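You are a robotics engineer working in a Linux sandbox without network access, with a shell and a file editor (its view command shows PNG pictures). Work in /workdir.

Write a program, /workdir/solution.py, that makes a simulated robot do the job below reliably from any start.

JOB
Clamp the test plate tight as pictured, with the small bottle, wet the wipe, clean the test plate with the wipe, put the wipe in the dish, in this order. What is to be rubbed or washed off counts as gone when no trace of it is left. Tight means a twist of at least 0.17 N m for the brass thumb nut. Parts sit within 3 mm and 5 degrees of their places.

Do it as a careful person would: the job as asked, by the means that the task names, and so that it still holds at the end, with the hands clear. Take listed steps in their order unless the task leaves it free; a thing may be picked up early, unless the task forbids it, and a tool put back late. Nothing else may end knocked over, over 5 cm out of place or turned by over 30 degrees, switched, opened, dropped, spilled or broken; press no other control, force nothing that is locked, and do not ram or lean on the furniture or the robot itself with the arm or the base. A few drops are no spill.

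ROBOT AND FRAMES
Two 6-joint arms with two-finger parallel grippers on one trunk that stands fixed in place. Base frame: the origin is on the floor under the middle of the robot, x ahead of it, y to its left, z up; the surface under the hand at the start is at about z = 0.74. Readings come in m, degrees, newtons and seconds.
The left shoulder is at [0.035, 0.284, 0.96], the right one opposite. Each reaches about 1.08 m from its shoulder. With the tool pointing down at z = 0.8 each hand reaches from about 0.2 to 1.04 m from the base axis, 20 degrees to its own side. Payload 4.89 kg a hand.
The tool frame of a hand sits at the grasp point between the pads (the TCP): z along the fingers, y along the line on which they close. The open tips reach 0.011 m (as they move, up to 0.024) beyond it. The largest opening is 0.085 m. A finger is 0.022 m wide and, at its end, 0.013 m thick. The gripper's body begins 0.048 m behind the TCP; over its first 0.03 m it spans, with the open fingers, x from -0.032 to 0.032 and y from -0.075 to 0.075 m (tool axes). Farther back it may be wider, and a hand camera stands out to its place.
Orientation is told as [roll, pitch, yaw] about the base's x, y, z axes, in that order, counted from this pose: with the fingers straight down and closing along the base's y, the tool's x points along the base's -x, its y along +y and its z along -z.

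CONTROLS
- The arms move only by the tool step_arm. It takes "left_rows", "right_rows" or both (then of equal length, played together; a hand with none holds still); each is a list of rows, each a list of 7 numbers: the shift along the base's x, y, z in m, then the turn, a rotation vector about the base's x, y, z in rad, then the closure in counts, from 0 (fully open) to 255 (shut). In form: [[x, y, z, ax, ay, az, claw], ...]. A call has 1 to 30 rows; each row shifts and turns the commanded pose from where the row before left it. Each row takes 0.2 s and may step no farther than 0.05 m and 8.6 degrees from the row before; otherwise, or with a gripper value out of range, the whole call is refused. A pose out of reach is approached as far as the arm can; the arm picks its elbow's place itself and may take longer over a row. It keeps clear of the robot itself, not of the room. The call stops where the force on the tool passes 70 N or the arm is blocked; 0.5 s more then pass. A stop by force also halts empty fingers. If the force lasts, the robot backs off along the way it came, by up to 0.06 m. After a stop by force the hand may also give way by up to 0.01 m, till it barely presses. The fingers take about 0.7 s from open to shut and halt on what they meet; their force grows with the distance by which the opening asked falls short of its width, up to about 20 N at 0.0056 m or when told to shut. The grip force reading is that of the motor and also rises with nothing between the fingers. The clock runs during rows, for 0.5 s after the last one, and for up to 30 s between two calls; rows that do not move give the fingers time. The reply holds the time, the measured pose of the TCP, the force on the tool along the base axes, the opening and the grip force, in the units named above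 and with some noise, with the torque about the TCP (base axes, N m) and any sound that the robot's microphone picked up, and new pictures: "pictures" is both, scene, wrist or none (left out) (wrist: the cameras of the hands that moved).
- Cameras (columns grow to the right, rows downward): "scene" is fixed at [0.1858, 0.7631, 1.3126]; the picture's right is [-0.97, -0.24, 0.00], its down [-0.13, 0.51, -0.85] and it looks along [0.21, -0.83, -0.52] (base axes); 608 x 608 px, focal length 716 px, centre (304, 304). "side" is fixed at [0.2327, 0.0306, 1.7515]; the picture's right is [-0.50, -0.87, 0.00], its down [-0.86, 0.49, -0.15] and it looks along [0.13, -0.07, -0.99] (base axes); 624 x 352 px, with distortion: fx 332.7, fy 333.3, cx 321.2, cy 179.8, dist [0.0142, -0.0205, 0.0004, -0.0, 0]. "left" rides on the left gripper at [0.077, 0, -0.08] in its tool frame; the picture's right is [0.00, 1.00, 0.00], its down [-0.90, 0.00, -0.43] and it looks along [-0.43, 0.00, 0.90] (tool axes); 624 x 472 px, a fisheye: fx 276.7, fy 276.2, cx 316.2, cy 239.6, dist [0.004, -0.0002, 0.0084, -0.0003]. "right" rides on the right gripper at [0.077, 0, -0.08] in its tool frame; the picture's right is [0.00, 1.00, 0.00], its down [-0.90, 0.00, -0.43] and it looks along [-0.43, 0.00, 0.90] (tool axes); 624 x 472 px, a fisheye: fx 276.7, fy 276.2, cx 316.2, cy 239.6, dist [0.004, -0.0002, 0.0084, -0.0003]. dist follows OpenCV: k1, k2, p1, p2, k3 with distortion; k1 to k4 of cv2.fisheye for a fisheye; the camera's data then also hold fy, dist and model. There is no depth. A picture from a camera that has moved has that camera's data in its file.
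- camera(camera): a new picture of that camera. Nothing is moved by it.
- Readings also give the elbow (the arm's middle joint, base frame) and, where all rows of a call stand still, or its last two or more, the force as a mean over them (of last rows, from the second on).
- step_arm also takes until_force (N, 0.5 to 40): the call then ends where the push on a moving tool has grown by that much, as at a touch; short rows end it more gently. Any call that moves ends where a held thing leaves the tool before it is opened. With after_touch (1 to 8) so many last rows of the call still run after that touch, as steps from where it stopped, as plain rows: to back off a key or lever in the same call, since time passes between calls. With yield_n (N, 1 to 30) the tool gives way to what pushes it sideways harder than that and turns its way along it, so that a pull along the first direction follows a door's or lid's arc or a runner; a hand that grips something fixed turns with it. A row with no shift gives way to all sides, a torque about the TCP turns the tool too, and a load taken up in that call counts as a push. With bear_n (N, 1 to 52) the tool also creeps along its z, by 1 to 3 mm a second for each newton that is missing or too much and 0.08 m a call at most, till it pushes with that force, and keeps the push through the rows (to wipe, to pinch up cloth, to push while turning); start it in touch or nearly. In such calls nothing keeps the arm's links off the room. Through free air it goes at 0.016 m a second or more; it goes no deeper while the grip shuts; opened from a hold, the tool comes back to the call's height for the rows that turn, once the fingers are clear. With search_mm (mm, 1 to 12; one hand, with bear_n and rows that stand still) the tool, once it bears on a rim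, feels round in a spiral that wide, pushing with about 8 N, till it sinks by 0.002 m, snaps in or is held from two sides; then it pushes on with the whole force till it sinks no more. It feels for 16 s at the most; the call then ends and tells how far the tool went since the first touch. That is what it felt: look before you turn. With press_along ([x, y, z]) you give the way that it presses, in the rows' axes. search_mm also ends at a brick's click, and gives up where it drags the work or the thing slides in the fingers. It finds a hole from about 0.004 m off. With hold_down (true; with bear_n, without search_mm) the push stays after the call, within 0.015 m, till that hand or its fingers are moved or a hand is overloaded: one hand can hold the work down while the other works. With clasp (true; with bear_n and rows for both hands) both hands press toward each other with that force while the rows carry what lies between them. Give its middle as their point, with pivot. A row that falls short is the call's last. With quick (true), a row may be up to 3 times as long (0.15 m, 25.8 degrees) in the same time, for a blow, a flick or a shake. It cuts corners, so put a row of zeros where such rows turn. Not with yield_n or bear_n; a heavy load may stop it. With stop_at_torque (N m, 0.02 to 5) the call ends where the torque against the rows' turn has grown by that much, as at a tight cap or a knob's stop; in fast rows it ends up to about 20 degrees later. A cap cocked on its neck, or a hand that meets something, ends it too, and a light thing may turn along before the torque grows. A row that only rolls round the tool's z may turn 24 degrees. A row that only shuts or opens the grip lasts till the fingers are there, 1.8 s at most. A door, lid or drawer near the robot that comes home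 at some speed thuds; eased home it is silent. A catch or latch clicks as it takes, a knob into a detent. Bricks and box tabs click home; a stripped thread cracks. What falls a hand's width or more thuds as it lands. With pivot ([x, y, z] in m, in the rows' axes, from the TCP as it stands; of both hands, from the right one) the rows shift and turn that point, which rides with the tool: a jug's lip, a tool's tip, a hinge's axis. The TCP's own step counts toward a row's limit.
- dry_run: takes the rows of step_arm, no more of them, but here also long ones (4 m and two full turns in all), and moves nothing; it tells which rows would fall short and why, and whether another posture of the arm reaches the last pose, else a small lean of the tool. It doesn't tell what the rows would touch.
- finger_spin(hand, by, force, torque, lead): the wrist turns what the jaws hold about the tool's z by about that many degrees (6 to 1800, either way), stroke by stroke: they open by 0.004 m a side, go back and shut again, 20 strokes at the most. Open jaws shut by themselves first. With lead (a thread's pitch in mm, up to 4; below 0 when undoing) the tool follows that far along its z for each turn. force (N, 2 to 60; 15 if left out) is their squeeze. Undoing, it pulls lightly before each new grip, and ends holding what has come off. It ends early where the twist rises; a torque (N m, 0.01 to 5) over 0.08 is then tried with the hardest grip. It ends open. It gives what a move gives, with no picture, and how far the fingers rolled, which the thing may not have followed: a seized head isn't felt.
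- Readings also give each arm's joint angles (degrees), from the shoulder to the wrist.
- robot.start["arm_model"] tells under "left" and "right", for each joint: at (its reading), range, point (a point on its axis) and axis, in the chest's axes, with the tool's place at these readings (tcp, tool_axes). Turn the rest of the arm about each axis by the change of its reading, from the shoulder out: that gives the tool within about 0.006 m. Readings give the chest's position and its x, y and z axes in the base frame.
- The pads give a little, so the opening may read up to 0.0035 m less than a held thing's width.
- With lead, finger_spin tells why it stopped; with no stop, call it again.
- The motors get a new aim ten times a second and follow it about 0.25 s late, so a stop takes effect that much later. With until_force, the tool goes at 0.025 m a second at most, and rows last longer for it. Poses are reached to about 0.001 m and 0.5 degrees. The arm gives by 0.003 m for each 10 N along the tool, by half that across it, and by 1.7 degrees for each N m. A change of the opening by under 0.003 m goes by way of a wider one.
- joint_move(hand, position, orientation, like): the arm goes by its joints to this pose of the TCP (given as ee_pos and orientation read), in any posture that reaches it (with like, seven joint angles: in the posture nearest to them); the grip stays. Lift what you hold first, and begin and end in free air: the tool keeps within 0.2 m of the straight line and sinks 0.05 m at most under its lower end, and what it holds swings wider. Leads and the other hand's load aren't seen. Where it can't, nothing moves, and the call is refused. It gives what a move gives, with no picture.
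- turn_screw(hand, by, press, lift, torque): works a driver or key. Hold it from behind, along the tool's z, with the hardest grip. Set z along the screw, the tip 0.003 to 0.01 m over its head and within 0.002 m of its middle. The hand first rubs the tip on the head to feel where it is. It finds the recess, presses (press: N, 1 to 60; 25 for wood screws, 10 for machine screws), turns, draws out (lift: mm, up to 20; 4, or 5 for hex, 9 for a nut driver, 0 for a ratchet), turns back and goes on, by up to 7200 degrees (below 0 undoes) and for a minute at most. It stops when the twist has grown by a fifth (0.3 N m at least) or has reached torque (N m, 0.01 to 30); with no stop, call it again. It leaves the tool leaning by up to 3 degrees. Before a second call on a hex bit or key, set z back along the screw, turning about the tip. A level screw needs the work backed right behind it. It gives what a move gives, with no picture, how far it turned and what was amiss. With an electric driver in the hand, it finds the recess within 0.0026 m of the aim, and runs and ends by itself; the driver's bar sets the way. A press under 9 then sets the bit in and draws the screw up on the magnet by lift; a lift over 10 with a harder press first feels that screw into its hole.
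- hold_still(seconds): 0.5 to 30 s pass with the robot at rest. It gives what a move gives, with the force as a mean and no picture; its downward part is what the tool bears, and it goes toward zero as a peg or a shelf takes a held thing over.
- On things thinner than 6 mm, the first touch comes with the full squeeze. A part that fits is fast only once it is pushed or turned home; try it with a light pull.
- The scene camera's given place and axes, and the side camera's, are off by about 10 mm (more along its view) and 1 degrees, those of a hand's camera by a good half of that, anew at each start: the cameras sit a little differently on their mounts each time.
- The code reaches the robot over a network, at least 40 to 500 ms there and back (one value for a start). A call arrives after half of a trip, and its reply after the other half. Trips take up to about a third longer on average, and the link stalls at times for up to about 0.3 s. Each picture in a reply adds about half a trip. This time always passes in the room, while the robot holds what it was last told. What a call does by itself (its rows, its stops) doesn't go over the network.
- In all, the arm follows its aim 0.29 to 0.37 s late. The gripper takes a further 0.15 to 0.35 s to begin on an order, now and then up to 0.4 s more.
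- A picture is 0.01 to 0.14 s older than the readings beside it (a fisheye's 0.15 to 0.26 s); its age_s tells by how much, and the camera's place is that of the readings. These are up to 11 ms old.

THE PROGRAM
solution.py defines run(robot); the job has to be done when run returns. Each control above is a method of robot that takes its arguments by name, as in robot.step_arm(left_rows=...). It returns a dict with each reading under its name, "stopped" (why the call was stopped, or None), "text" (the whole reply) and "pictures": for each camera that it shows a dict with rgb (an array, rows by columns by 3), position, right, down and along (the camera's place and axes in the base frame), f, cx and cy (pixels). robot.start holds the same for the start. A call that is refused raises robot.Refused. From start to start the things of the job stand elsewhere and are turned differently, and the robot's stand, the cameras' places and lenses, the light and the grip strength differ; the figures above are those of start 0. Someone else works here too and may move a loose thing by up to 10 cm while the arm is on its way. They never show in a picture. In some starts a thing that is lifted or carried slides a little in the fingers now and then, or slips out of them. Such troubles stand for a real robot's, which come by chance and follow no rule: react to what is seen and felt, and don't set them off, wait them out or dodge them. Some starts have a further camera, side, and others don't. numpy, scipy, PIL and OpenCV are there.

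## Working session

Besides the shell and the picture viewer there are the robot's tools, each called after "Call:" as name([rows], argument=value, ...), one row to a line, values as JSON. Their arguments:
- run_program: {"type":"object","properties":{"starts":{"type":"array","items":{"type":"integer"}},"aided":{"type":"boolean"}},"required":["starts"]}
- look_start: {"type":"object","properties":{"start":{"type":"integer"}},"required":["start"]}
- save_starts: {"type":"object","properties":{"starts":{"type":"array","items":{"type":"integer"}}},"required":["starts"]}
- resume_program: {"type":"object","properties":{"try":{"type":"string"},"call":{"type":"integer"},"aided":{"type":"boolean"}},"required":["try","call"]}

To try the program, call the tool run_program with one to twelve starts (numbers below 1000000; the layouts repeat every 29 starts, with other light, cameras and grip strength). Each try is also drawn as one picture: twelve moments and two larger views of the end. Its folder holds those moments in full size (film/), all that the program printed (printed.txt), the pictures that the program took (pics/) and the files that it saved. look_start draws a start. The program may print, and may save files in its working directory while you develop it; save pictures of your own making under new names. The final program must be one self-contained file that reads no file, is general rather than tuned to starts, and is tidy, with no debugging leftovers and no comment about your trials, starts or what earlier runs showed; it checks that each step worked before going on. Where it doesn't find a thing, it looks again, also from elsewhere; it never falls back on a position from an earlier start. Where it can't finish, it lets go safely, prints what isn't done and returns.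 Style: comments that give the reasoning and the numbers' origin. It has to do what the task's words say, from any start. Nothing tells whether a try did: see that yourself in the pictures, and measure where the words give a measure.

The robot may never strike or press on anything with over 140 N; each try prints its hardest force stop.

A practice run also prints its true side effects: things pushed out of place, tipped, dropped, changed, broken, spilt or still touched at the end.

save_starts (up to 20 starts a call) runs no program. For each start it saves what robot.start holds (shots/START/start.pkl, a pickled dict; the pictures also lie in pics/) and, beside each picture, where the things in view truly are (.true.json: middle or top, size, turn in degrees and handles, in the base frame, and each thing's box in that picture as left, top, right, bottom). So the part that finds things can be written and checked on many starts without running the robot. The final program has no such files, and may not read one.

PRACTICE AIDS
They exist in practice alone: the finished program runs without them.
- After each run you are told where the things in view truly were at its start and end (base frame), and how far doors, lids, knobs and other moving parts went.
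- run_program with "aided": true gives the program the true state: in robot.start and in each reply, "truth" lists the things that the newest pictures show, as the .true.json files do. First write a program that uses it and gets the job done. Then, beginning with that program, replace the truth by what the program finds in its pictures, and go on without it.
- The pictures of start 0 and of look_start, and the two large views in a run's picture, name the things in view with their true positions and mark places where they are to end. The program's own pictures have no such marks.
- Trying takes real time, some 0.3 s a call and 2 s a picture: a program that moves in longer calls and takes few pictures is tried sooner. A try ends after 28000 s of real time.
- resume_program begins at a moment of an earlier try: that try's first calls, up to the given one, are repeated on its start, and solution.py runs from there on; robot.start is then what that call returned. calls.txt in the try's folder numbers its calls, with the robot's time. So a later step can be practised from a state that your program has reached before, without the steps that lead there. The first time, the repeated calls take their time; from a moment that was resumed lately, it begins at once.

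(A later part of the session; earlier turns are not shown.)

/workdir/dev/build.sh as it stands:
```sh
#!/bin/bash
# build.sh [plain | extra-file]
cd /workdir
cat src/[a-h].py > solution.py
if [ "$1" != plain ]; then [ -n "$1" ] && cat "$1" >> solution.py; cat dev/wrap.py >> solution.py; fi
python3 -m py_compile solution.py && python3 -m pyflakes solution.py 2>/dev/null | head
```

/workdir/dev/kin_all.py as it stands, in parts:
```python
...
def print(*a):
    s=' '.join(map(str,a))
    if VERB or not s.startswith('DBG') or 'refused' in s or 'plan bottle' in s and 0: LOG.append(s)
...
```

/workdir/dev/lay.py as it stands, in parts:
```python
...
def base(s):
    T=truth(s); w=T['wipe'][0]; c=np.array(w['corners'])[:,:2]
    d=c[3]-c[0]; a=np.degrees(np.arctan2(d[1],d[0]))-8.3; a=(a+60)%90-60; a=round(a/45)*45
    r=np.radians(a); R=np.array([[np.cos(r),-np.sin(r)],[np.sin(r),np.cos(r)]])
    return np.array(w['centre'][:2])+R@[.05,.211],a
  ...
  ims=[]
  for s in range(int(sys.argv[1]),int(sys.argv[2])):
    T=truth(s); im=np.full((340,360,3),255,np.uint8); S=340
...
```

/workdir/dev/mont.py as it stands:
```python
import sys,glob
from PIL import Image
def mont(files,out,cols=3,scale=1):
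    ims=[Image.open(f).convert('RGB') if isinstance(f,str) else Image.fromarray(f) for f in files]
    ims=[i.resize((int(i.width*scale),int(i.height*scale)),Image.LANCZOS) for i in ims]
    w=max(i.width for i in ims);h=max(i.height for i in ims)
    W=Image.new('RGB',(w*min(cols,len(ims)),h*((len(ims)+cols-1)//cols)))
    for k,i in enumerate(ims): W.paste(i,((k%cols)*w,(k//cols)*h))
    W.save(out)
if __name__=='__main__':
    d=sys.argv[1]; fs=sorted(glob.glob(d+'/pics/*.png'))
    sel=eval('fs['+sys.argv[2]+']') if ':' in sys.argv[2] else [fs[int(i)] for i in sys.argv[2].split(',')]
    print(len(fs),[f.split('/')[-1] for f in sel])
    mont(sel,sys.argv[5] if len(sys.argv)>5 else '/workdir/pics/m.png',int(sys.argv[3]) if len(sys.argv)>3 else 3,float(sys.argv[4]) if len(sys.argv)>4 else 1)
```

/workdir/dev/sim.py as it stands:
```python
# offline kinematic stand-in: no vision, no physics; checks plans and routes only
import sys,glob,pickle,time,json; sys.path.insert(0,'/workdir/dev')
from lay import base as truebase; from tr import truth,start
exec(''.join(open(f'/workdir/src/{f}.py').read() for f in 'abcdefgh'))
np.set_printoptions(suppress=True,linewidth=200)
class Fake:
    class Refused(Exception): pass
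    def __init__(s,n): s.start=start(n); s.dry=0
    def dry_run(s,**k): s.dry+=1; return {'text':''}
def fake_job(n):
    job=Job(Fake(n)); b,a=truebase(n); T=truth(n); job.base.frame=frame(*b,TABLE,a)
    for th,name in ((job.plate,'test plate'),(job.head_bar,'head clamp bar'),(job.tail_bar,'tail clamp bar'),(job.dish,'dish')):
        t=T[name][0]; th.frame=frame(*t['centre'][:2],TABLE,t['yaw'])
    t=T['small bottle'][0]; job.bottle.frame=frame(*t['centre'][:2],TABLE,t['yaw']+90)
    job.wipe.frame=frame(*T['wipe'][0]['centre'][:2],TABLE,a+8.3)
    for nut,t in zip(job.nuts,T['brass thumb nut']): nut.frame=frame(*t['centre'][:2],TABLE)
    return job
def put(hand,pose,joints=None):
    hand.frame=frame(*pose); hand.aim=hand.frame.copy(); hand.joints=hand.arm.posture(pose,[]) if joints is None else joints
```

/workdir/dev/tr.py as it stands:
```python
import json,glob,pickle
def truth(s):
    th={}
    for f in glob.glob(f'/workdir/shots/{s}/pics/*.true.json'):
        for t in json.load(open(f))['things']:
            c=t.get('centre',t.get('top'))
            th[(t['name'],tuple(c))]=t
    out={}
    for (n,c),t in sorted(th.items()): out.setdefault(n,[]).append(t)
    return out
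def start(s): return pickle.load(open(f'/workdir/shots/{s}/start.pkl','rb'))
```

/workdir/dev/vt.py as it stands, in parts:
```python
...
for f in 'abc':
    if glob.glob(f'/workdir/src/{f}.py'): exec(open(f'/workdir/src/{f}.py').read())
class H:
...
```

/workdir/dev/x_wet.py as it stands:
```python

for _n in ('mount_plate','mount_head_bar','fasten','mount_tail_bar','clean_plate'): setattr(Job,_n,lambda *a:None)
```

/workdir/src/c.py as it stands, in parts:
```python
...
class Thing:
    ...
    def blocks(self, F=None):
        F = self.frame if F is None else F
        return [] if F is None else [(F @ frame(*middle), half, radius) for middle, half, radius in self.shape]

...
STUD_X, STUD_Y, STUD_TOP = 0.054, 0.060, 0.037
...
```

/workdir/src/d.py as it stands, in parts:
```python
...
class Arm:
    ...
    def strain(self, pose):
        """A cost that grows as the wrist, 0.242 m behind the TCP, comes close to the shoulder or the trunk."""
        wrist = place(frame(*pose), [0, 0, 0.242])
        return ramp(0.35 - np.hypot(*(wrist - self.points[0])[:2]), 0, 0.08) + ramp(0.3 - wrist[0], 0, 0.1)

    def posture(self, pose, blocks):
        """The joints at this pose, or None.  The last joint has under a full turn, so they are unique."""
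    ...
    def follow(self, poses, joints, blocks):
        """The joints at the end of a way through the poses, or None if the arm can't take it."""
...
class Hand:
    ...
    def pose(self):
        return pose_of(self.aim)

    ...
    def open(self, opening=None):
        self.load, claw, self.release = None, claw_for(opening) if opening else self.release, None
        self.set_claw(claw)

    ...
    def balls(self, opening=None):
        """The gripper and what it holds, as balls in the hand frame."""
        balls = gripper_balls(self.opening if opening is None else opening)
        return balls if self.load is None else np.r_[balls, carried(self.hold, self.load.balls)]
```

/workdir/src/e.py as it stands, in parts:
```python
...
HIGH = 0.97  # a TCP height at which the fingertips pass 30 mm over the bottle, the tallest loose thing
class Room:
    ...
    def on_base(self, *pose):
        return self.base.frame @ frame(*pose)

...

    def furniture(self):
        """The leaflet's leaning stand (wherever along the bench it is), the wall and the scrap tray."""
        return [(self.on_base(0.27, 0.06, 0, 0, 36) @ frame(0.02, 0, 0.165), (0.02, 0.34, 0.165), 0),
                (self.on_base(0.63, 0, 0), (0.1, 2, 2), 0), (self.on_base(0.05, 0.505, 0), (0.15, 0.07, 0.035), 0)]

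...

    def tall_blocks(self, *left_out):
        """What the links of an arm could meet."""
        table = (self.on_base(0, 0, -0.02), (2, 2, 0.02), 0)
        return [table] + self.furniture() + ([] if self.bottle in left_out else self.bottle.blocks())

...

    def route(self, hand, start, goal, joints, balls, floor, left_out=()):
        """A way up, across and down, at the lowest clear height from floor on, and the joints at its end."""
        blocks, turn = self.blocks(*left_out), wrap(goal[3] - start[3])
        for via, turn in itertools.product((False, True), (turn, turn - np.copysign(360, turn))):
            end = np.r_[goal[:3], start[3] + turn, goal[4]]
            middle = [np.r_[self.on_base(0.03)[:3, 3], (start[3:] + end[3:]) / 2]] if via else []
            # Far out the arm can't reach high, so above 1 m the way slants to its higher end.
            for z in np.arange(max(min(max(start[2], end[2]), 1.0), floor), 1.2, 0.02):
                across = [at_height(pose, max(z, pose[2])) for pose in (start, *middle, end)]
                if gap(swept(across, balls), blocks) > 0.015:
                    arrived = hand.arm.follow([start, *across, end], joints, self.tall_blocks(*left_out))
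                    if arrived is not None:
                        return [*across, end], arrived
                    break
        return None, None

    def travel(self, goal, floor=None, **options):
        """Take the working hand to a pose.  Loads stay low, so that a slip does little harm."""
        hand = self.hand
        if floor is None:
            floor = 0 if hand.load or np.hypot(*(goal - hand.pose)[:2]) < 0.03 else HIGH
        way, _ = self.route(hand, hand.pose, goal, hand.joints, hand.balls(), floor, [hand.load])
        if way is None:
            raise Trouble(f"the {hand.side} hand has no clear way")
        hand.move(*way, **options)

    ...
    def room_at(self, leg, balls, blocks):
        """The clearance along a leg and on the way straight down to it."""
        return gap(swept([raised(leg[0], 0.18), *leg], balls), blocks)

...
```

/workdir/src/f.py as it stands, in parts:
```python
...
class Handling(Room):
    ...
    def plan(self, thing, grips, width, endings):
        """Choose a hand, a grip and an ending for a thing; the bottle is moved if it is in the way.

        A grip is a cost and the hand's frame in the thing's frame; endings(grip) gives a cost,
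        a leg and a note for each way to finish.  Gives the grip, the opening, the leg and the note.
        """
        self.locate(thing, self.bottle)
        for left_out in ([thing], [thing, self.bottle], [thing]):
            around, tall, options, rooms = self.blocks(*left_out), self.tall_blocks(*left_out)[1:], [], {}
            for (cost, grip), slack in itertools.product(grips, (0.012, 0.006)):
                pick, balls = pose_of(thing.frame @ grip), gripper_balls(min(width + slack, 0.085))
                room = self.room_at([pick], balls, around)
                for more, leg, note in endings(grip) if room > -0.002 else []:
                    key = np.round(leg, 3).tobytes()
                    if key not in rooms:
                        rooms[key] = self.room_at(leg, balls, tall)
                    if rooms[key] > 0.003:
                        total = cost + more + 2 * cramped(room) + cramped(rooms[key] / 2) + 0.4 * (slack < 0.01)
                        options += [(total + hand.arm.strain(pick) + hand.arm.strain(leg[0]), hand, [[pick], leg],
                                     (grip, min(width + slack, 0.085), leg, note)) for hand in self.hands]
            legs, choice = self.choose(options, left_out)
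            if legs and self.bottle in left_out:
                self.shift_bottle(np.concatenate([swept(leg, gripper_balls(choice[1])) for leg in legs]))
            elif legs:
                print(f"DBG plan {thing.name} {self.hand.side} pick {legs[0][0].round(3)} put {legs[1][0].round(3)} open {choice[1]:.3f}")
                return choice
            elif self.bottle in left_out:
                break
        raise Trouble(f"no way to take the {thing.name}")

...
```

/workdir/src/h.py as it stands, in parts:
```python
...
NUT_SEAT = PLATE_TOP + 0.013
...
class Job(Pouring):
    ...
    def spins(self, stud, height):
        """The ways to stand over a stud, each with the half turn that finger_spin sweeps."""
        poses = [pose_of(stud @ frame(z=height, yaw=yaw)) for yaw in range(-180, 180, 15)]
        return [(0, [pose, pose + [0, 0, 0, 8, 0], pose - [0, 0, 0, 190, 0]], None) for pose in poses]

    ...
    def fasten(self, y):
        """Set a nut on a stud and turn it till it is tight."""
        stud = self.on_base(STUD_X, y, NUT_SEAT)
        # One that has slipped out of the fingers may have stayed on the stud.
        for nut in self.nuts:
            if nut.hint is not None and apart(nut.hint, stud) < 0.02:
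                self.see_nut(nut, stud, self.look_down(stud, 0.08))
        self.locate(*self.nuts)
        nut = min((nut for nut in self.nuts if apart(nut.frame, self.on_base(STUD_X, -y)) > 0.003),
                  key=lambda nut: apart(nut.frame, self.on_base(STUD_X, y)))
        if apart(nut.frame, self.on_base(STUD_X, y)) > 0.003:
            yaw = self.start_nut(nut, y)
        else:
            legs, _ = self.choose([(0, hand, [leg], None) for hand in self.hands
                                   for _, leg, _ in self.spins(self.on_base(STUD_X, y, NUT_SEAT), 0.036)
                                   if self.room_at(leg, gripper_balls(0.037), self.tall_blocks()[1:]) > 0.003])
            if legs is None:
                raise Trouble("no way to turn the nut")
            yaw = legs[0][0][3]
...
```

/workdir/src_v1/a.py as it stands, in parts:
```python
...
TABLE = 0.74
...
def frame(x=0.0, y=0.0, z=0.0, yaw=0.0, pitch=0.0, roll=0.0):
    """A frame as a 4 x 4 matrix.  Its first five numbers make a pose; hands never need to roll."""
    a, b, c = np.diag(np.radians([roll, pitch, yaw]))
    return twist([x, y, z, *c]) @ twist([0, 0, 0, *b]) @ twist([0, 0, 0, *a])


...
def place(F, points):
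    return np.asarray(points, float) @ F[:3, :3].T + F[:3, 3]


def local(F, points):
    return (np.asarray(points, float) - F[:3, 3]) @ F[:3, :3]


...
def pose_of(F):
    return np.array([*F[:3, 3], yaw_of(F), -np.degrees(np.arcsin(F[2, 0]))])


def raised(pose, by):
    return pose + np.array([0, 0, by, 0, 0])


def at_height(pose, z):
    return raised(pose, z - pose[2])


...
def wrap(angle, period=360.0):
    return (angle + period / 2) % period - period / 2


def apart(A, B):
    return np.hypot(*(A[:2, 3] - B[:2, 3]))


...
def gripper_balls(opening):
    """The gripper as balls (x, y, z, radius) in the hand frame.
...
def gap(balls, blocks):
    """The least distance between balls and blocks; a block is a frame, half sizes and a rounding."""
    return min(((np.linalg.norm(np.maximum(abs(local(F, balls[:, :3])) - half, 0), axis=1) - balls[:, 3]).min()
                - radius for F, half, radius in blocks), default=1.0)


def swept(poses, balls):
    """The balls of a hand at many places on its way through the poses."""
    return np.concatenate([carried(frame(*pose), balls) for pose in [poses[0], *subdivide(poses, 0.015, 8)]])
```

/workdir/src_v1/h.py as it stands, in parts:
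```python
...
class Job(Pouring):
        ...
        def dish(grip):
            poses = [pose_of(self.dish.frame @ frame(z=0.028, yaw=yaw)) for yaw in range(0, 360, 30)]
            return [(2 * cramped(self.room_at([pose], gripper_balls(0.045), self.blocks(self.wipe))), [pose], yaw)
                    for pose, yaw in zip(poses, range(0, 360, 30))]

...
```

```bash
cd /workdir; sed -i 's/^exec/exec/' dev/sim.py; python3 - <<'EOF'
exec(open('/workdir/dev/sim.py').read())
for n in (12,24,28):
    j=fake_job(n); print(n,pose_of(j.base.frame).round(3))
    for t in j.things: print('  ',t.name,pose_of(inv(j.base.frame)@t.frame).round(3)[[0,1,3]], pose_of(t.frame).round(3)[[0,1,3]])
EOF
cat > /tmp/lay3.py <<'EOF'
import sys,re
s=open('/workdir/dev/lay.py').read().replace("range(int(sys.argv[1]),int(sys.argv[2]))","map(int,sys.argv[1:])")
exec(s)
EOF
cp /tmp/lay3.py dev/lay3.py; python3 dev/lay3.py 12 24 28 2 4
```

```text
12 [ 0.402  0.001  0.74  -0.    -0.   ]
   bottle [  0.083  -0.239 177.   ] [  0.485  -0.238 177.   ]
   red bar [  0.158   0.23  -99.   ] [  0.56    0.231 -99.   ]
   plate [ -0.053   0.262 -87.   ] [  0.349   0.263 -87.   ]
   dish [  0.186  -0.128 -87.   ] [  0.588  -0.127 -87.   ]
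   wipe [-0.05  -0.211  8.3  ] [ 0.352 -0.21   8.3  ]
   silver bar [  0.254   0.157 -91.   ] [  0.656   0.158 -91.   ]
   nut [ 0.083 -0.163 -0.   ] [ 0.485 -0.162 -0.   ]
   nut [ 0.094  0.183 -0.   ] [ 0.496  0.184 -0.   ]
24 [ 0.402 -0.099  0.74  -0.    -0.   ]
   bottle [  0.208  -0.052 -59.   ] [  0.61   -0.151 -59.   ]
   red bar [  0.152   0.264 -89.   ] [  0.554   0.165 -89.   ]
   plate [ -0.026   0.27  -99.   ] [  0.376   0.171 -99.   ]
   dish [  0.171  -0.193 -90.   ] [  0.573  -0.292 -90.   ]
   wipe [-0.05  -0.211  8.3  ] [ 0.352 -0.31   8.3  ]
   silver bar [  0.107   0.304 -87.   ] [  0.509   0.205 -87.   ]
   nut [ 0.142 -0.022 -0.   ] [ 0.544 -0.121 -0.   ]
   nut [ 0.207  0.197 -0.   ] [ 0.609  0.098 -0.   ]
28 [  0.568  -0.001   0.74  -45.     -0.   ]
   bottle [ 0.062 -0.205 54.   ] [ 0.466 -0.19   9.   ]
   red bar [  0.147   0.16  -97.   ] [   0.784    0.008 -142.   ]
   plate [ -0.043   0.294 -88.   ] [   0.745    0.237 -133.   ]
   dish [  0.18   -0.169 -93.   ] [   0.575   -0.248 -138.   ]
   wipe [-0.05  -0.211  8.3  ] [  0.383  -0.115 -36.7  ]
   silver bar [  0.08    0.324 -89.   ] [   0.853    0.171 -134.   ]
   nut [ 0.209  0.001 45.   ] [ 0.716 -0.148 -0.   ]
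   nut [ 0.224  0.196 45.   ] [ 0.865 -0.021 -0.   ]
```

View /workdir/pics/m.png

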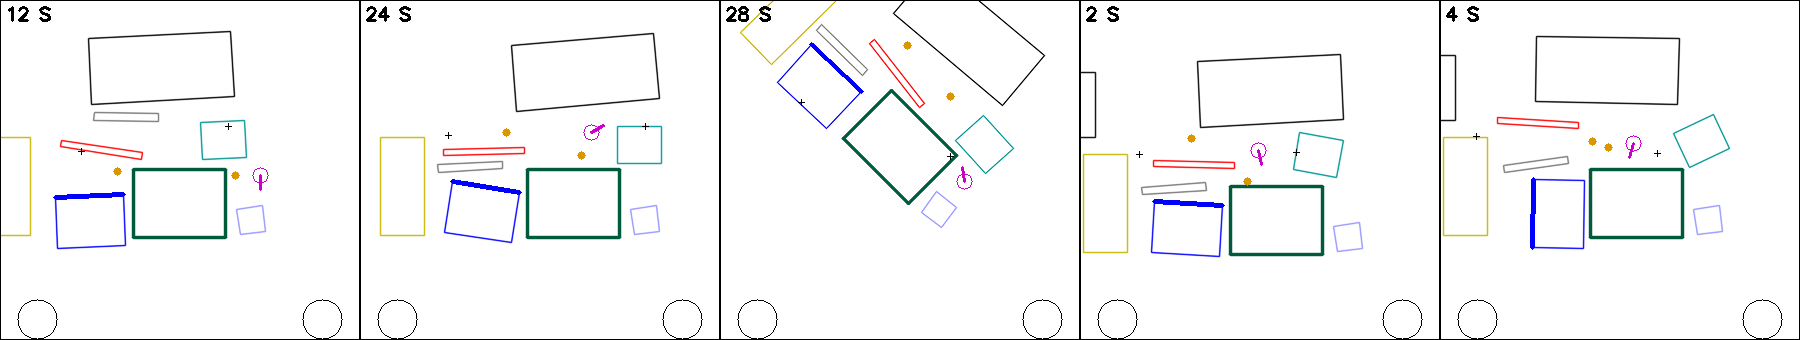

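```bash
cd /workdir; python3 - <<'EOF'
exec(open('/workdir/dev/sim.py').read())
out=[]
for n in range(29):
    j=fake_job(n); T=truth(n); t=T['leaflet'][0]; F=frame(*t['centre'][:2],TABLE,t['yaw'])
    c=local(j.base.frame,place(F,[[a*t['size'][0]/2,b*t['size'][1]/2,0] for a in(-1,1) for b in(-1,1)]))
    c=c[np.argsort(c[:,0])][:2]; c=c[np.argsort(c[:,1])]
    g=1
    for th in j.things:
        P=local(j.base.frame,place(th.frame,th.balls[:,:3])); P[:,0]+=th.balls[:,3]; m=(P[:,1]>c[0,1])&(P[:,1]<c[1,1])
        if m.any(): g=min(g,(np.interp(P[m,1],c[:,1],c[:,0])-P[m,0]).min())
    far=max((local(j.base.frame,place(th.frame,th.balls[:,:3]))[:,0]+th.balls[:,3]).max() for th in j.things)
    print(n,c[:,:2].round(3).tolist(),'gap %.3f far %.3f'%(g,far))
j=fake_job(28); 
for h in j.hands: put(h,np.array([.38,.55*h.sign,1.15,0,0]))
for h in j.hands:
  for lo in ([],[j.bottle]):
    print(h.side,lo and 'nobottle',[ (round(l[0][3]), round(j.room_at(l,gripper_balls(.037),j.tall_blocks(*lo)[1:]),3)) for _,l,_ in j.spins(j.on_base(STUD_X,-STUD_Y,NUT_SEAT),.036) if (q:=h.arm.posture(l[0],j.tall_blocks(*lo))) is not None and h.arm.follow(l,q,j.tall_blocks(*lo)) is not None])
  for nut in j.nuts: print('  nut',[ (y,round(j.room_at([p],gripper_balls(.037),j.blocks(nut)),3)) for y in range(-180,180,30) if h.arm.posture(p:=pose_of(nut.frame@frame(z=.03,yaw=y)),j.tall_blocks()) is not None])
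EOF
```

```text
0 [[0.295, -0.249], [0.288, 0.171]] gap 0.048 far 0.246
1 [[0.242, 0.534], [0.242, 0.954]] gap 1.000 far 0.258
2 [[0.242, 0.534], [0.242, 0.954]] gap 1.000 far 0.257
3 [[0.242, 0.534], [0.242, 0.954]] gap 1.000 far 0.281
4 [[0.242, 0.534], [0.242, 0.954]] gap 1.000 far 0.261
5 [[0.289, -0.214], [0.26, 0.205]] gap 0.034 far 0.232
6 [[0.242, 0.534], [0.242, 0.954]] gap 1.000 far 0.247
7 [[0.284, -0.051], [0.255, 0.368]] gap 0.044 far 0.279
8 [[0.277, -0.11], [0.299, 0.31]] gap 0.021 far 0.257
9 [[0.249, -0.098], [0.293, 0.32]] gap 0.031 far 0.222
10 [[0.275, -0.248], [0.304, 0.171]] gap 0.042 far 0.251
11 [[0.327, -0.203], [0.283, 0.215]] gap 0.037 far 0.251
12 [[0.314, -0.161], [0.292, 0.259]] gap 0.025 far 0.267
13 [[0.303, -0.081], [0.281, 0.339]] gap 0.054 far 0.238
14 [[0.319, -0.103], [0.282, 0.315]] gap 0.062 far 0.265
15 [[0.242, 0.534], [0.242, 0.954]] gap 1.000 far 0.240
16 [[0.33, -0.243], [0.286, 0.174]] gap 0.045 far 0.265
17 [[0.271, -0.14], [0.3, 0.279]] gap 0.035 far 0.236
18 [[0.242, 0.534], [0.242, 0.954]] gap 1.000 far 0.247
19 [[0.309, -0.163], [0.273, 0.256]] gap 0.025 far 0.255Traceback (most recent call last):
  File "<stdin>", line 4, in <module>
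KeyError: 'leaflet'
```

```bash
cd /workdir; python3 - <<'EOF'
exec(open('/workdir/dev/sim.py').read())
out=[]
for n in (1,2,3,4,6,15,18,*range(20,29)):
  j=fake_job(n); T=truth(n)
  for t in T.get('leaflet',[]):
    F=frame(*t['centre'][:2],TABLE,t['yaw'])
    c=local(j.base.frame,place(F,[[a*t['size'][0]/2,b*t['size'][1]/2,0] for a in(-1,1) for b in(-1,1)]))
    c=c[np.argsort(c[:,0])][:2]; c=c[np.argsort(c[:,1])]
    if c[0,1]>.5: continue
    g=1
    for th in j.things:
        P=local(j.base.frame,place(th.frame,th.balls[:,:3])); P[:,0]+=th.balls[:,3]; m=(P[:,1]>c[0,1])&(P[:,1]<c[1,1])
        if m.any(): g=min(g,(np.interp(P[m,1],c[:,1],c[:,0])-P[m,0]).min())
    far=max((local(j.base.frame,place(th.frame,th.balls[:,:3]))[:,0]+th.balls[:,3]).max() for th in j.things)
    print(n,c[:,:2].round(3).tolist(),'gap %.3f far %.3f'%(g,far))
j=fake_job(28); 
for h in j.hands: put(h,np.array([.38,.55*h.sign,1.15,0,0]))
for h in j.hands:
  for lo in ([],[j.bottle]):
    print(h.side,lo and 'nobottle',[ (round(l[0][3]), float(round(j.room_at(l,gripper_balls(.037),j.tall_blocks(*lo)[1:]),3))) for _,l,_ in j.spins(j.on_base(STUD_X,-STUD_Y,NUT_SEAT),.036) if (q:=h.arm.posture(l[0],j.tall_blocks(*lo))) is not None and h.arm.follow(l,q,j.tall_blocks(*lo)) is not None])
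  for nut in j.nuts: print('  nut',[ (y,float(round(j.room_at([p],gripper_balls(.037),j.blocks(nut)),3))) for y in range(-180,180,30) if h.arm.posture(p:=pose_of(nut.frame@frame(z=.03,yaw=y)),j.tall_blocks()) is not None])
EOF
python3 dev/kin_all.py -v 28 | cut -c1-200 | head -40
```

```text
1 [[0.296, -0.238], [0.281, 0.182]] gap 0.027 far 0.258
2 [[0.296, -0.197], [0.274, 0.223]] gap 0.031 far 0.257
3 [[0.299, -0.124], [0.306, 0.296]] gap 0.019 far 0.281
4 [[0.291, -0.121], [0.298, 0.299]] gap 0.053 far 0.261
6 [[0.282, -0.168], [0.26, 0.252]] gap 0.029 far 0.247
15 [[0.324, -0.154], [0.265, 0.262]] gap 0.064 far 0.240
18 [[0.265, -0.1], [0.316, 0.317]] gap 0.019 far 0.247
21 [[0.268, -0.169], [0.282, 0.251]] gap 0.015 far 0.253
22 [[0.267, -0.096], [0.296, 0.323]] gap 0.029 far 0.239
23 [[0.29, -0.209], [0.29, 0.211]] gap 0.050 far 0.240
24 [[0.307, -0.252], [0.271, 0.167]] gap 0.049 far 0.243
25 [[0.293, -0.225], [0.286, 0.195]] gap 0.040 far 0.247
26 [[0.332, -0.259], [0.273, 0.157]] gap 0.053 far 0.263
28 [[0.299, -0.126], [0.263, 0.292]] gap 0.034 far 0.238
right [] [(135, -0.006), (150, -0.006), (165, -0.006), (-180, -0.005), (45, -0.005), (60, -0.006), (75, -0.006), (90, -0.006), (105, -0.006), (120, -0.006)]
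right nobottle [(135, 0.175), (150, 0.175), (165, 0.175), (-180, 0.175), (45, 0.188), (60, 0.188), (75, 0.188), (90, 0.188), (105, 0.18), (120, 0.175)]
  nut [(-180, 0.035), (-150, 0.031), (-120, 0.031), (-90, 0.035), (-60, 0.045), (-30, 0.045), (0, 0.035), (30, 0.031), (60, 0.031), (90, 0.035), (120, 0.031), (150, 0.031)]
  nut [(-180, 0.021), (-150, 0.017), (-120, 0.017), (-90, 0.021), (-60, 0.03), (-30, 0.03), (0, 0.021), (30, 0.017), (60, 0.017), (90, 0.021), (120, 0.018), (150, 0.018)]
left [] [(-15, 0.038), (0, 0.038), (15, 0.026), (30, 0.007), (45, -0.005), (60, -0.006), (75, -0.006), (90, -0.006), (105, -0.006), (120, -0.006)]
left nobottle [(-15, 0.179), (0, 0.187), (15, 0.188), (30, 0.188), (45, 0.188), (60, 0.188), (75, 0.188), (90, 0.188), (105, 0.18), (120, 0.175)]
  nut [(-180, 0.035), (-150, 0.031), (-120, 0.031), (-90, 0.035), (-60, 0.045), (-30, 0.045), (0, 0.035), (30, 0.031), (60, 0.031), (90, 0.035), (120, 0.031)]
  nut [(-180, 0.021), (-150, 0.017), (-120, 0.017), (-90, 0.021), (-60, 0.03), (-30, 0.03), (0, 0.021), (30, 0.017), (60, 0.017), (90, 0.021), (120, 0.018), (150, 0.018)]
28 plate:l1 head:l1 nutL:l2 nutR:r FAIL102 rows 238 shift [0. 0.]
     DBG wedge 0.0000
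     DBG plan plate left pick [   0.8      0.186    0.768 -133.      -0.   ] put [   0.621   -0.054    0.784 -135.      -0.   ] open 0.013
     DBG thread plate try 0 touched True sunk 20.4 at [-0.  54.   0.6] yaw 0.00 F 0
     DBG plan silver bar left pick [   0.853    0.171    0.77  -134.      -0.   ] put [ 0.606 -0.039  0.786 45.    -0.   ] open 0.034
     DBG thread silver bar try 0 touched True sunk 12.0 at [0.  0.  8.4] yaw 0.00 F 0
     DBG plan nut left pick [   0.716   -0.148    0.77  -180.      -0.   ] put [  0.648   0.003   0.806 135.     -0.   ] open 0.037
     DBG thread nut try 0 touched True sunk 3.0 at [0.  0.  4.4] yaw 0.00 F 0
     DBG spin torque asked None None [  0.6482   0.0031   0.804  135.      -0.    ] 9
     DBG refused left [([0.86, -0.02, 0.77, -180.0, -0.0], False), ([0.56, -0.08, 0.81, -15.0, -0.0], True)]
     DBG refused left [([0.86, -0.02, 0.77, -165.0, -0.0], False), ([0.56, -0.08, 0.81, -15.0, -0.0], True)]
     DBG refused left [([0.86, -0.02, 0.77, -150.0, -0.0], False), ([0.56, -0.08, 0.81, -15.0, -0.0], True)]
     DBG refused left [([0.86, -0.02, 0.77, -135.0, -0.0], False), ([0.56, -0.08, 0.81, -15.0, -0.0], True)]
     DBG refused left [([0.86, -0.02, 0.77, -120.0, -0.0], False), ([0.56, -0.08, 0.81, -15.0, -0.0], True)]
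     DBG refused left [([0.86, -0.02, 0.77, -105.0, -0.0], False), ([0.56, -0.08, 0.81, -15.0, -0.0], True)]
     DBG refused left [([0.86, -0.02, 0.77, -90.0, -0.0], False), ([0.56, -0.08, 0.81, -15.0, -0.0], True)]
     DBG refused left [([0.86, -0.02, 0.77, -75.0, -0.0], False), ([0.56, -0.08, 0.81, -15.0, -0.0], True)]
     DBG refused left [([0.86, -0.02, 0.77, -60.0, -0.0], False), ([0.56, -0.08, 0.81, -15.0, -0.0], True)]
     DBG refused left [([0.86, -0.02, 0.77, -45.0, -0.0], False), ([0.56, -0.08, 0.81, -15.0, -0.0], True)]
     DBG refused left [([0.86, -0.02, 0.77, -30.0, -0.0], False), ([0.56, -0.08, 0.81, -15.0, -0.0], True)]
     DBG refused left [([0.86, -0.02, 0.77, -15.0, -0.0], False), ([0.56, -0.08, 0.81, -15.0, -0.0], True)]
     DBG refused left [([0.86, -0.02, 0.77, -0.0, -0.0], False), ([0.56, -0.08, 0.81, -15.0, -0.0], True)]
     DBG refused left [([0.86, -0.02, 0.77, 15.0, -0.0], False), ([0.56, -0.08, 0.81, -15.0, -0.0], True)]
     DBG refused left [([0.86, -0.02, 0.77, 30.0, -0.0], False), ([0.56, -0.08, 0.81, -15.0, -0.0], True)]
     DBG refused left [([0.86, -0.02, 0.77, 45.0, -0.0], False), ([0.56, -0.08, 0.81, -15.0, -0.0], True)]
     DBG refused left [([0.86, -0.02, 0.77, 60.0, -0.0], False), ([0.56, -0.08, 0.81, -15.0, -0.0], True)]
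     DBG refused left [([0.86, -0.02, 0.77, 75.0, -0.0], False), ([0.56, -0.08, 0.81, -15.0, -0.0], True)]
     DBG refused left [([0.86, -0.02, 0.77, 90.0, -0.0], False), ([0.56, -0.08, 0.81, -15.0, -0.0], True)]
     DBG refused left [([0.86, -0.02, 0.77, 105.0, -0.0], False), ([0.56, -0.08, 0.81, -15.0, -0.0], True)]
     DBG refused left [([0.86, -0.02, 0.77, 120.0, -0.0], False), ([0.56, -0.08, 0.81, -15.0, -0.0], True)]
     DBG refused left [([0.86, -0.02, 0.77, 135.0, -0.0], False), ([0.56, -0.08, 0.81, -15.0, -0.0], True)]
     DBG refused left [([0.86, -0.02, 0.77, 150.0, -0.0], False), ([0.56, -0.08, 0.81, -15.0, -0.0], True)]
     DBG refused left [([0.86, -0.02, 0.77, -180.0, -0.0], False), ([0.56, -0.08, 0.81, -15.0, -0.0], True)]
     DBG refused left [([0.86, -0.02, 0.77, -165.0, -0.0], False), ([0.56, -0.08, 0.81, -15.0, -0.0], True)]
     DBG refused left [([0.86, -0.02, 0.77, -150.0, -0.0], False), ([0.56, -0.08, 0.81, -15.0, -0.0], True)]
     DBG refused left [([0.86, -0.02, 0.77, -135.0, -0.0], False), ([0.56, -0.08, 0.81, -15.0, -0.0], True)]
     DBG refused left [([0.86, -0.02, 0.77, -120.0, -0.0], False), ([0.56, -0.08, 0.81, -15.0, -0.0], True)]
     DBG refused left [([0.86, -0.02, 0.77, -105.0, -0.0], False), ([0.56, -0.08, 0.81, -15.0, -0.0], True)]
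     DBG refused left [([0.86, -0.02, 0.77, -90.0, -0.0], False), ([0.56, -0.08, 0.81, -15.0, -0.0], True)]
     DBG refused left [([0.86, -0.02, 0.77, -75.0, -0.0], False), ([0.56, -0.08, 0.81, -15.0, -0.0], True)]
```

```bash
cd /workdir; cat > dev/ed.py <<'EOF'
def sub(f,a,b):
    f=f'/workdir/src/{f}.py' if len(f)==1 else f
    s=open(f).read(); assert s.count(a)==1,(f,a,s.count(a)); open(f,'w').write(s.replace(a,b))
def between(f,a,b,new):
    f=f'/workdir/src/{f}.py' if len(f)==1 else f
    s=open(f).read(); assert s.count(a)==1,(f,a,s.count(a)); i=s.index(a); j=s.index(b,i) if b else len(s); open(f,'w').write(s[:i]+new+s[j:])
EOF
python3 - <<'EOF'
exec(open('/workdir/dev/ed.py').read())
between('e',"    def furniture(self):","    def tall_blocks",'''    def furniture(self, *wanted):
        """The leaflet's leaning stand (wherever along the bench it is), the wall and the scrap tray.

        The stand's foot is 0.27 m or more behind the base's middle, and behind any thing that is wanted.
        """
        foot = max([0.27] + [local(self.base.frame, place(thing.frame, thing.balls[:, :3]))[:, 0].max() + 0.02
                             for thing in wanted if thing and thing.frame is not None])
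        return [(self.on_base(foot, 0.06, 0, 0, 36) @ frame(0.02, 0, 0.165), (0.02, 0.34, 0.165), 0),
                (self.on_base(0.63, 0, 0), (0.1, 2, 2), 0), (self.on_base(0.05, 0.505, 0), (0.15, 0.07, 0.035), 0)]

    def blocks(self, *left_out):
        things = [thing for thing in [self.base, *self.things] if thing not in left_out]
        return [block for thing in things for block in thing.blocks()] + self.furniture(*left_out)

''')
between('e',"    def route(self","    def travel(",'''    def route(self, hand, start, goal, joints, balls, floor, left_out=()):
        """A way up, across and down, at the lowest clear height from floor on, and the joints at its end.

        Failing that, a higher way may take the forearm over the bottle, and a lower one reaches farther out.
        """
        blocks, short = self.blocks(*left_out), wrap(goal[3] - start[3])
        for lowest, via, turn in itertools.product(dict.fromkeys((floor, HIGH + 0.1, 0)), (False, True),
                                                   (short, short - np.copysign(360, short))):
            end = np.r_[goal[:3], start[3] + turn, goal[4]]
            middle = [np.r_[self.on_base(0.03)[:3, 3], (start[3:] + end[3:]) / 2]] if via else []
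            # Above 1 m, the way slants up to its higher end.
            for z in np.arange(max(min(max(start[2], end[2]), 1.0), lowest), 1.2, 0.02):
                across = [at_height(pose, max(z, pose[2])) for pose in (start, *middle, end)]
                if gap(swept(across, balls), blocks) > 0.015:
                    arrived = hand.arm.follow([start, *across, end], joints, self.tall_blocks(*left_out))
                    if arrived is not None:
                        return [*across, end], arrived
                    break
        return None, None

''')
sub('f','''                        options += [(total + hand.arm.strain(pick) + hand.arm.strain(leg[0]), hand, [[pick], leg],
                                     (grip, min(width + slack, 0.085), leg, note)) for hand in self.hands]
''','''                        options += [(total + hand.arm.strain(pick) + hand.arm.strain(leg[0]), hand,
                                     [[raised(pick, 0.12), pick], leg], (grip, opening, leg, note))
                                    for hand in self.hands]
''')
sub('f','''                pick, balls = pose_of(thing.frame @ grip), gripper_balls(min(width + slack, 0.085))
''','''                opening = min(width + slack, 0.085)
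                pick, balls = pose_of(thing.frame @ grip), gripper_balls(opening)
''')
sub('f',"pick {legs[0][0].round(3)}","pick {legs[0][1].round(3)}")
sub('h','''                  key=lambda nut: apart(nut.frame, self.on_base(STUD_X, y)))
''','''                  key=lambda nut: apart(nut.frame, stud) * (1 + 4 * self.whim * self.dice.random()))
''')
EOF
(python3 dev/kin_all.py 12 28 14 16 22 > /tmp/k0.txt 2>&1 &) ; python3 dev/kin_all.py 24 25 27 3 2 > /tmp/k1.txt 2>&1; sleep 5; cat /tmp/k0.txt /tmp/k1.txt | cut -c1-220; dev/build.sh dev/x_wet.py
```

```text
12 plate:r1 head:r1 nutL:r2 nutR:r1 tail:r1 wet:r13 clean:r4 stow:r4 back:r0 park:r0 rows 877 shift [0. 0.]
       close to tall -0.004 pick
28 plate:l1 head:l1 nutL:l2 nutR:r FAIL103 rows 238 shift [0. 0.]
24 plate:r1 head:r1 nutL:r1 nutR:r2 tail:r1 wet:r9 clean:l4 stow:l5 back:l0 park:l FAIL1 rows 842 shift [0. 0.]
     Trouble: the left hand has no clear way
25 plate:r9 head:r1 nutL:r10 nutR:r1 tail:r1 wet:r8 clean:r3 stow:r3 back:r0 park:r0 rows 944 shift [30.  0.]
       shifted bottle [ 17. -24.   0.]
27 plate:r1 head:l1 nutL:l2 nutR:r2 tail:l1 wet:r11 clean:r4 stow:r4 back:r0 park:r0 rows 965 shift [0. 0.]
     DBG refused right [([0.79, -0.25, 0.87, -104.0, -60.0], False), ([0.6, -0.24, 0.89, -75.0, -60.0], True), ([0.77, -0.31, 0.83, -104.0, -60.0], True)]
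3 plate:r1 head:r1 nutL:r2 nutR:r2 tail:r1 wet:l13 clean:l4 stow:l4 back:l0 park:l0 rows 896 shift [0. 0.]
     DBG refused left [([0.46, -0.33, 0.87, 35.0, -60.0], False), ([0.31, -0.25, 0.89, -135.0, -60.0], True), ([0.52, -0.29, 0.83, 35.0, -60.0], True)]
2 plate:r1 head:r1 nutL:r1 nutR:r2 tail:r1 wet:l9 clean:l4 stow:l4 back:l0 park:l0 rows 862 shift [0. 0.]
       close to tall 0.002 pick
       close to tall 0.001 lift
```

```bash
cd /workdir; sleep 20; cat /tmp/k0.txt | cut -c1-200; sed 's/^for n in \[int.*/for n in []:/' dev/kin_all.py > /tmp/ka.py; cat >> /tmp/ka.py <<'EOF'
P=builtins.print
JOB=j=fake_job(24); CNT=[0]; h=j.hands[1]
for yaw in range(-180,180,30):
    p=pose_of(frame(*j.dish.frame[:3,3],yaw)@frame(.03,0,.16)); q=h.arm.posture(p,j.tall_blocks())
    if q is None: continue
    goal=np.array([.38,.55,1.15,0,0]); r=j.route(h,p,goal,q,gripper_balls(.085),HIGH)
    P(yaw,np.degrees(q).round(),r[0] is not None, [h.arm.posture(at_height(p,z),[]) is not None for z in (.92,.96,1.0,1.05)])
JOB=j=fake_job(28); h=j.hands[1]
for hh in j.hands:
  P([hh.arm.posture(np.array([.865,-.021,z,0,0]),[]) is not None for z in (.77,.85,.89,.93,.97,1.0)])
EOF
python3 /tmp/ka.py
```

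```text
12 plate:r1 head:r1 nutL:r2 nutR:r1 tail:r1 wet:r13 clean:r4 stow:r4 back:r0 park:r0 rows 877 shift [0. 0.]
       close to tall -0.004 pick
28 plate:l1 head:l1 nutL:l2 nutR:r FAIL103 rows 238 shift [0. 0.]
     DBG refused right [([0.86, -0.02, 0.89, -180.0, 0.0], False), ([0.56, -0.08, 0.81, 135.0, -0.0], True)]
     Trouble: no way to take the nut
14 plate:l1 head:l1 nutL:l2 nutR:l3 tail:l1 wet:r8 clean:r3 stow:r4 back:r0 park:r0 rows 924 shift [-13.   7.]
-180 [  47.   58.   38.   96.   90. -133.] True [True, True, True, False]
-150 [  47.   61.   32.   93.   90. -103.] False [True, True, False, False]
-120 [ 47.  65.  24.  90.  90. -73.] False [True, False, False, False]
0 [44. 68. 19. 87. 90. 44.] False [False, False, False, False]
30 [44. 62. 30. 92. 90. 74.] False [True, True, False, False]
60 [ 44.  59.  36.  95.  90. 103.] True [True, True, True, False]
90 [ 44.  56.  42.  98.  90. 134.] True [True, True, True, False]
120 [ 45.  55.  44.  99.  90. 165.] True [True, True, True, True]
150 [  46.   56.   42.   98.   90. -164.] True [True, True, True, True]
[True, True, True, False, False, False]
[True, False, False, False, False, False]
```

```bash
cd /workdir; python3 - <<'EOF'
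exec(open('/workdir/dev/ed.py').read())
sub('e','''            # Above 1 m, the way slants up to its higher end.
            for z in np.arange(max(min(max(start[2], end[2]), 1.0), lowest), 1.2, 0.02):
''','''            # The way slants to an end that lies higher.
            for z in np.arange(max(min(start[2], end[2]), lowest), 1.2, 0.02):
''')
EOF
(python3 dev/kin_all.py 24 27 > /tmp/k0.txt 2>&1 &) ; python3 dev/kin_all.py -v 28 > /tmp/k1.txt 2>&1; sleep 5; cat /tmp/k0.txt /tmp/k1.txt | cut -c1-200 | grep -v "thread\|spin" | head -30
```

```text
grep: (standard input): binary file matches
```

```bash
cd /workdir; sleep 10; cat /tmp/k0.txt /tmp/k1.txt | tr -d '\0' | cut -c1-200 | grep -av "thread\|spin" | head -30
```

```text
24 plate:r1 head:r2 nutL:r1 nutR:r2 tail:r1 wet:r11 clean:l4 stow:l4 back:l0 park:l0 rows 859 shift [0. 0.]
27 plate:r1 head:l1 nutL:l2 nutR:r2 tail:l1 wet:r8 clean:r3 stow:r4 back:r0 park:r0 rows 930 shift [0. 0.]
22 plate:r1 head:r1 nutL:r1 nutR:r1 tail:r1 wet:r13 clean:r6 stow:r5 back:r0 park:r0 rows 806 shift [30.  0.]
28 plate:l1 head:l1 nutL:l3 nutR:r17 tail:r1 wet:r10 clean:r4 stow:r3 back:r0 park:r0 rows 917 shift [0. 0.]
     DBG wedge 0.0000
     DBG plan plate left pick [   0.8      0.186    0.768 -133.      -0.   ] put [   0.621   -0.054    0.784 -135.      -0.   ] open 0.013
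     DBG plan silver bar left pick [   0.853    0.171    0.77  -134.      -0.   ] put [ 0.606 -0.039  0.786 45.    -0.   ] open 0.034
     DBG plan nut left pick [   0.716   -0.148    0.77  -180.      -0.   ] put [  0.648   0.003   0.806 135.     -0.   ] open 0.037
     DBG plan bottle right [  0.436  -0.123   0.868 -66.    -60.   ] [  0.435  -0.192   0.828 -66.    -60.   ]
     DBG grasp 116 0.0487 9
       shifted bottle [-29.  -6.   0.]
     DBG plan nut right pick [   0.865   -0.021    0.77  -180.      -0.   ] put [ 0.563 -0.082  0.806 60.    -0.   ] open 0.037
     DBG plan red bar right pick [   0.8      0.02     0.768 -142.      -0.   ] put [ 0.509  0.029  0.785 45.    -0.   ] open 0.030
     DBG sounds 
     DBG shades from above [1. 1. 1.]
     DBG plan bottle right [  0.448  -0.268   0.868  99.    -60.   ] [  0.387  -0.131   0.888 105.    -60.   ] [  0.467  -0.194   0.828  99.    -60.   ]
     DBG grasp 116 0.0487 9
     DBG wet 116 9 [0.6 0.6 0.6 0.6 0.6] 1.0
     DBG plan wipe right pick [  0.383  -0.115   0.752 -36.7    -0.   ] put [ 0.622  0.06   0.781 45.    -0.   ] open 0.085
     DBG shades [0.6 0.6 0.6]
     DBG pinch 0.025140000000000003 9
     DBG plan wipe right pick [ 0.622  0.06   0.778 45.    -0.   ] put [ 0.575 -0.248  0.768 12.    -0.   ] open 0.053
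     DBG pinch 0.016036363636363633 9
```

```bash
cd /workdir; dev/build.sh dev/x_wet.py
```

```text
(no output)
```

Call:
run_program(starts=[0,1,8], aided=true)

```text
start 0: the program ran to its end; ended at 427 s after 153 calls; force stops 0; side effects: spilled 32 ml or g; something was spilt; picture: runs/034_start0/film.png
truly, at the start (base frame, m): test plate middle [0.33, 0.16, 0.749], turned 85.0 degrees; head clamp bar middle [0.458, 0.247, 0.746], turned 83.0 degrees; tail clamp bar middle [0.585, 0.179, 0.747], turned 88.0 degrees; brass thumb nut middle [0.523, -0.235, 0.747], turned -43.0 degrees; brass thumb nut middle [0.567, 0.025, 0.747], turned -173.0 degrees; small bottle middle [0.377, -0.248, 0.813], turned -88.0 degrees; wipe middle [0.302, -0.26, 0.743]; waste top [0.534, -0.129, 0.744], turned -86.0 degrees; small bottle flip lid middle [0.408, -0.247, 0.902], turned to 130.0 degrees (shut 0.0, open 140.0); small bottle cap middle [0.377, -0.248, 0.88], turned -88.0 degrees; dish middle [0.534, -0.129, 0.751], turned -86.0 degrees; leaflet middle [0.74, -0.086, 0.873], turned -89.0 degrees; scrap tray middle [0.402, 0.455, 0.757], turned -90.0 degrees
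truly, at the end (base frame, m): test plate middle [0.33, 0.16, 0.749], turned 85.0 degrees; head clamp bar middle [0.458, 0.247, 0.746], turned 83.0 degrees; tail clamp bar middle [0.585, 0.179, 0.747], turned 88.0 degrees; brass thumb nut middle [0.523, -0.235, 0.747], turned -43.0 degrees; brass thumb nut middle [0.567, 0.025, 0.747], turned -173.0 degrees; small bottle middle [0.403, -0.225, 0.813], turned -92.0 degrees; wipe middle [0.302, -0.26, 0.742]; waste top [0.534, -0.129, 0.744], turned -86.0 degrees; keeper cap middle [0.402, 0.59, 0.874], turned -90.0 degrees; gum pipe middle [0.402, 0.695, 0.853], turned -90.0 degrees; steel roller middle [0.402, 0.695, 0.819], turned -90.0 degrees; new blue roller middle [0.402, 0.695, 0.786], turned -90.0 degrees; small bottle flip lid middle [0.434, -0.226, 0.902], turned to 130.2 degrees (shut 0.0, open 140.0); scrap tray middle [0.402, 0.455, 0.757], turned -90.0 degrees; small bottle cap middle [0.403, -0.225, 0.88], turned -92.0 degrees
truly, parts that move: small bottle flip lid turns from 0 (shut) to 140 (open) degrees: 130 at the start, 130 to 130.2 on the way, 130.2 at the end
[93 236s] Trouble: the wipe stays dry
[98 245s] Trouble: the bottle is not where it was
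[102 252s] Trouble: the bottle is not where it was
[145 406s] Trouble: the wipe stays dry
[148 413s] Trouble: the wipe is not where it was
[152 422s] Trouble: the wipe has been turned
[153 427s] Not done: wet the wipe; clean the plate; put the wipe in the dish

start 1: the program ran to its end; ended at 307 s after 114 calls; force stops 0; side effects: spilled 15 ml or g; something was spilt; picture: runs/034_start1/film.png
truly, at the start (base frame, m): test plate middle [0.402, 0.211, 0.749], turned -93.0 degrees; head clamp bar middle [0.563, 0.244, 0.746], turned 109.0 degrees; tail clamp bar middle [0.699, 0.198, 0.747], turned -91.0 degrees; brass thumb nut middle [0.695, -0.011, 0.747], turned 131.0 degrees; brass thumb nut middle [0.471, -0.256, 0.747], turned -116.0 degrees; small bottle middle [0.545, -0.263, 0.813], turned 15.0 degrees; wipe middle [0.402, -0.26, 0.743]; waste top [0.655, -0.15, 0.744], turned -90.0 degrees; small bottle flip lid middle [0.537, -0.233, 0.902], turned to 130.0 degrees (shut 0.0, open 140.0); small bottle cap middle [0.545, -0.263, 0.88], turned 15.0 degrees; dish middle [0.655, -0.15, 0.751], turned -90.0 degrees; leaflet middle [0.837, -0.074, 0.873], turned -88.0 degrees; keeper cap middle [0.502, 0.59, 0.874], turned -90.0 degrees; scrap tray middle [0.502, 0.455, 0.757], turned -90.0 degrees; leaflet middle [0.791, 0.695, 0.873], turned -90.0 degrees; gum pipe middle [0.502, 0.695, 0.853], turned -90.0 degrees
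truly, at the end (base frame, m): test plate middle [0.402, 0.211, 0.749], turned -93.0 degrees; head clamp bar middle [0.563, 0.244, 0.746], turned 109.0 degrees; tail clamp bar middle [0.699, 0.198, 0.747], turned -91.0 degrees; brass thumb nut middle [0.695, -0.011, 0.747], turned 131.0 degrees; brass thumb nut middle [0.471, -0.256, 0.747], turned -116.0 degrees; small bottle middle [0.542, -0.261, 0.813], turned 13.0 degrees; wipe middle [0.402, -0.26, 0.742]; waste top [0.655, -0.15, 0.744], turned -90.0 degrees; keeper cap middle [0.502, 0.59, 0.874], turned -90.0 degrees; gum pipe middle [0.502, 0.695, 0.853], turned -90.0 degrees; steel roller middle [0.502, 0.695, 0.819], turned -90.0 degrees; keeper cap middle [0.502, 0.8, 0.874], turned -90.0 degrees; new blue roller middle [0.502, 0.695, 0.786], turned -90.0 degrees; small bottle cap middle [0.542, -0.261, 0.88], turned 13.0 degrees; scrap tray middle [0.502, 0.455, 0.757], turned -90.0 degrees; small bottle flip lid middle [0.536, -0.231, 0.902], turned to 130.0 degrees (shut 0.0, open 140.0)
truly, parts that move: small bottle flip lid turns from 0 (shut) to 140 (open) degrees: 130 at the start, 130 to 130 on the way, 130 at the end
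[67 204s] Trouble: the wipe stays dry
[70 210s] Trouble: the wipe is not where it was
[72 214s] Trouble: the wipe is not where it was
[96 263s] Trouble: the wipe is not to be seen
[109 293s] Trouble: the wipe is not where it was
[113 302s] Trouble: the wipe is not where it was
[114 307s] Not done: wet the wipe; clean the plate; put the wipe in the dish

start 8: the program ran to its end; ended at 333 s after 147 calls; force stops 0; side effects: none; picture: runs/034_start8/film.png
truly, at the start (base frame, m): test plate middle [0.362, 0.123, 0.749], turned -93.0 degrees; head clamp bar middle [0.496, 0.165, 0.746], turned -81.0 degrees; tail clamp bar middle [0.551, 0.107, 0.747], turned -92.0 degrees; brass thumb nut middle [0.582, -0.079, 0.747], turned -151.0 degrees; brass thumb nut middle [0.603, 0.028, 0.747], turned 152.0 degrees; small bottle middle [0.438, -0.395, 0.813], turned 94.0 degrees; wipe middle [0.352, -0.36, 0.743]; waste top [0.602, -0.223, 0.744], turned -88.0 degrees; small bottle cap middle [0.438, -0.395, 0.88], turned 94.0 degrees; small bottle flip lid middle [0.407, -0.398, 0.902], turned to 130.0 degrees (shut 0.0, open 140.0); leaflet middle [0.786, -0.054, 0.873], turned -93.0 degrees; dish middle [0.602, -0.223, 0.751], turned -88.0 degrees; scrap tray middle [0.452, 0.355, 0.757], turned -90.0 degrees; light switch rocker middle [0.946, -0.52, 1.143], turned to 7.0 degrees (shut -7.0, open 7.0); keeper cap middle [0.452, 0.49, 0.874], turned -90.0 degrees
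truly, at the end (base frame, m): test plate middle [0.362, 0.123, 0.749], turned -93.0 degrees; head clamp bar middle [0.496, 0.165, 0.746], turned -81.0 degrees; tail clamp bar middle [0.551, 0.107, 0.747], turned -92.0 degrees; brass thumb nut middle [0.582, -0.079, 0.747], turned -151.0 degrees; brass thumb nut middle [0.603, 0.028, 0.747], turned 152.0 degrees; small bottle middle [0.44, -0.395, 0.813], turned 100.0 degrees; wipe middle [0.352, -0.36, 0.743]; waste top [0.602, -0.223, 0.744], turned -88.0 degrees; keeper cap middle [0.452, 0.49, 0.874], turned -90.0 degrees; small bottle flip lid middle [0.41, -0.401, 0.902], turned to 130.1 degrees (shut 0.0, open 140.0); gum pipe middle [0.452, 0.595, 0.853], turned -90.0 degrees; small bottle cap middle [0.44, -0.395, 0.88], turned 100.0 degrees; keeper cap middle [0.452, 0.7, 0.874], turned -90.0 degrees; steel roller middle [0.452, 0.595, 0.819], turned -90.0 degrees; new blue roller middle [0.452, 0.595, 0.786], turned -90.0 degrees
truly, parts that move: small bottle flip lid turns from 0 (shut) to 140 (open) degrees: 130 at the start, 130 to 130.1 on the way, 130.1 at the end; light switch rocker turns from -7 (shut) to 7 (open) degrees: 7 at the start, 7 to 7 on the way, 7 at the end
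[48 122s] Trouble: the wipe is not where it was
[70 163s] Trouble: the wipe is not where it was
[82 184s] Trouble: the bottle is not where it was
[101 227s] Trouble: the wipe is not where it was
[120 275s] Trouble: the wipe is not where it was
[142 320s] Trouble: the wipe is not where it was
[147 333s] Not done: wet the wipe; clean the plate; put the wipe in the dish
```

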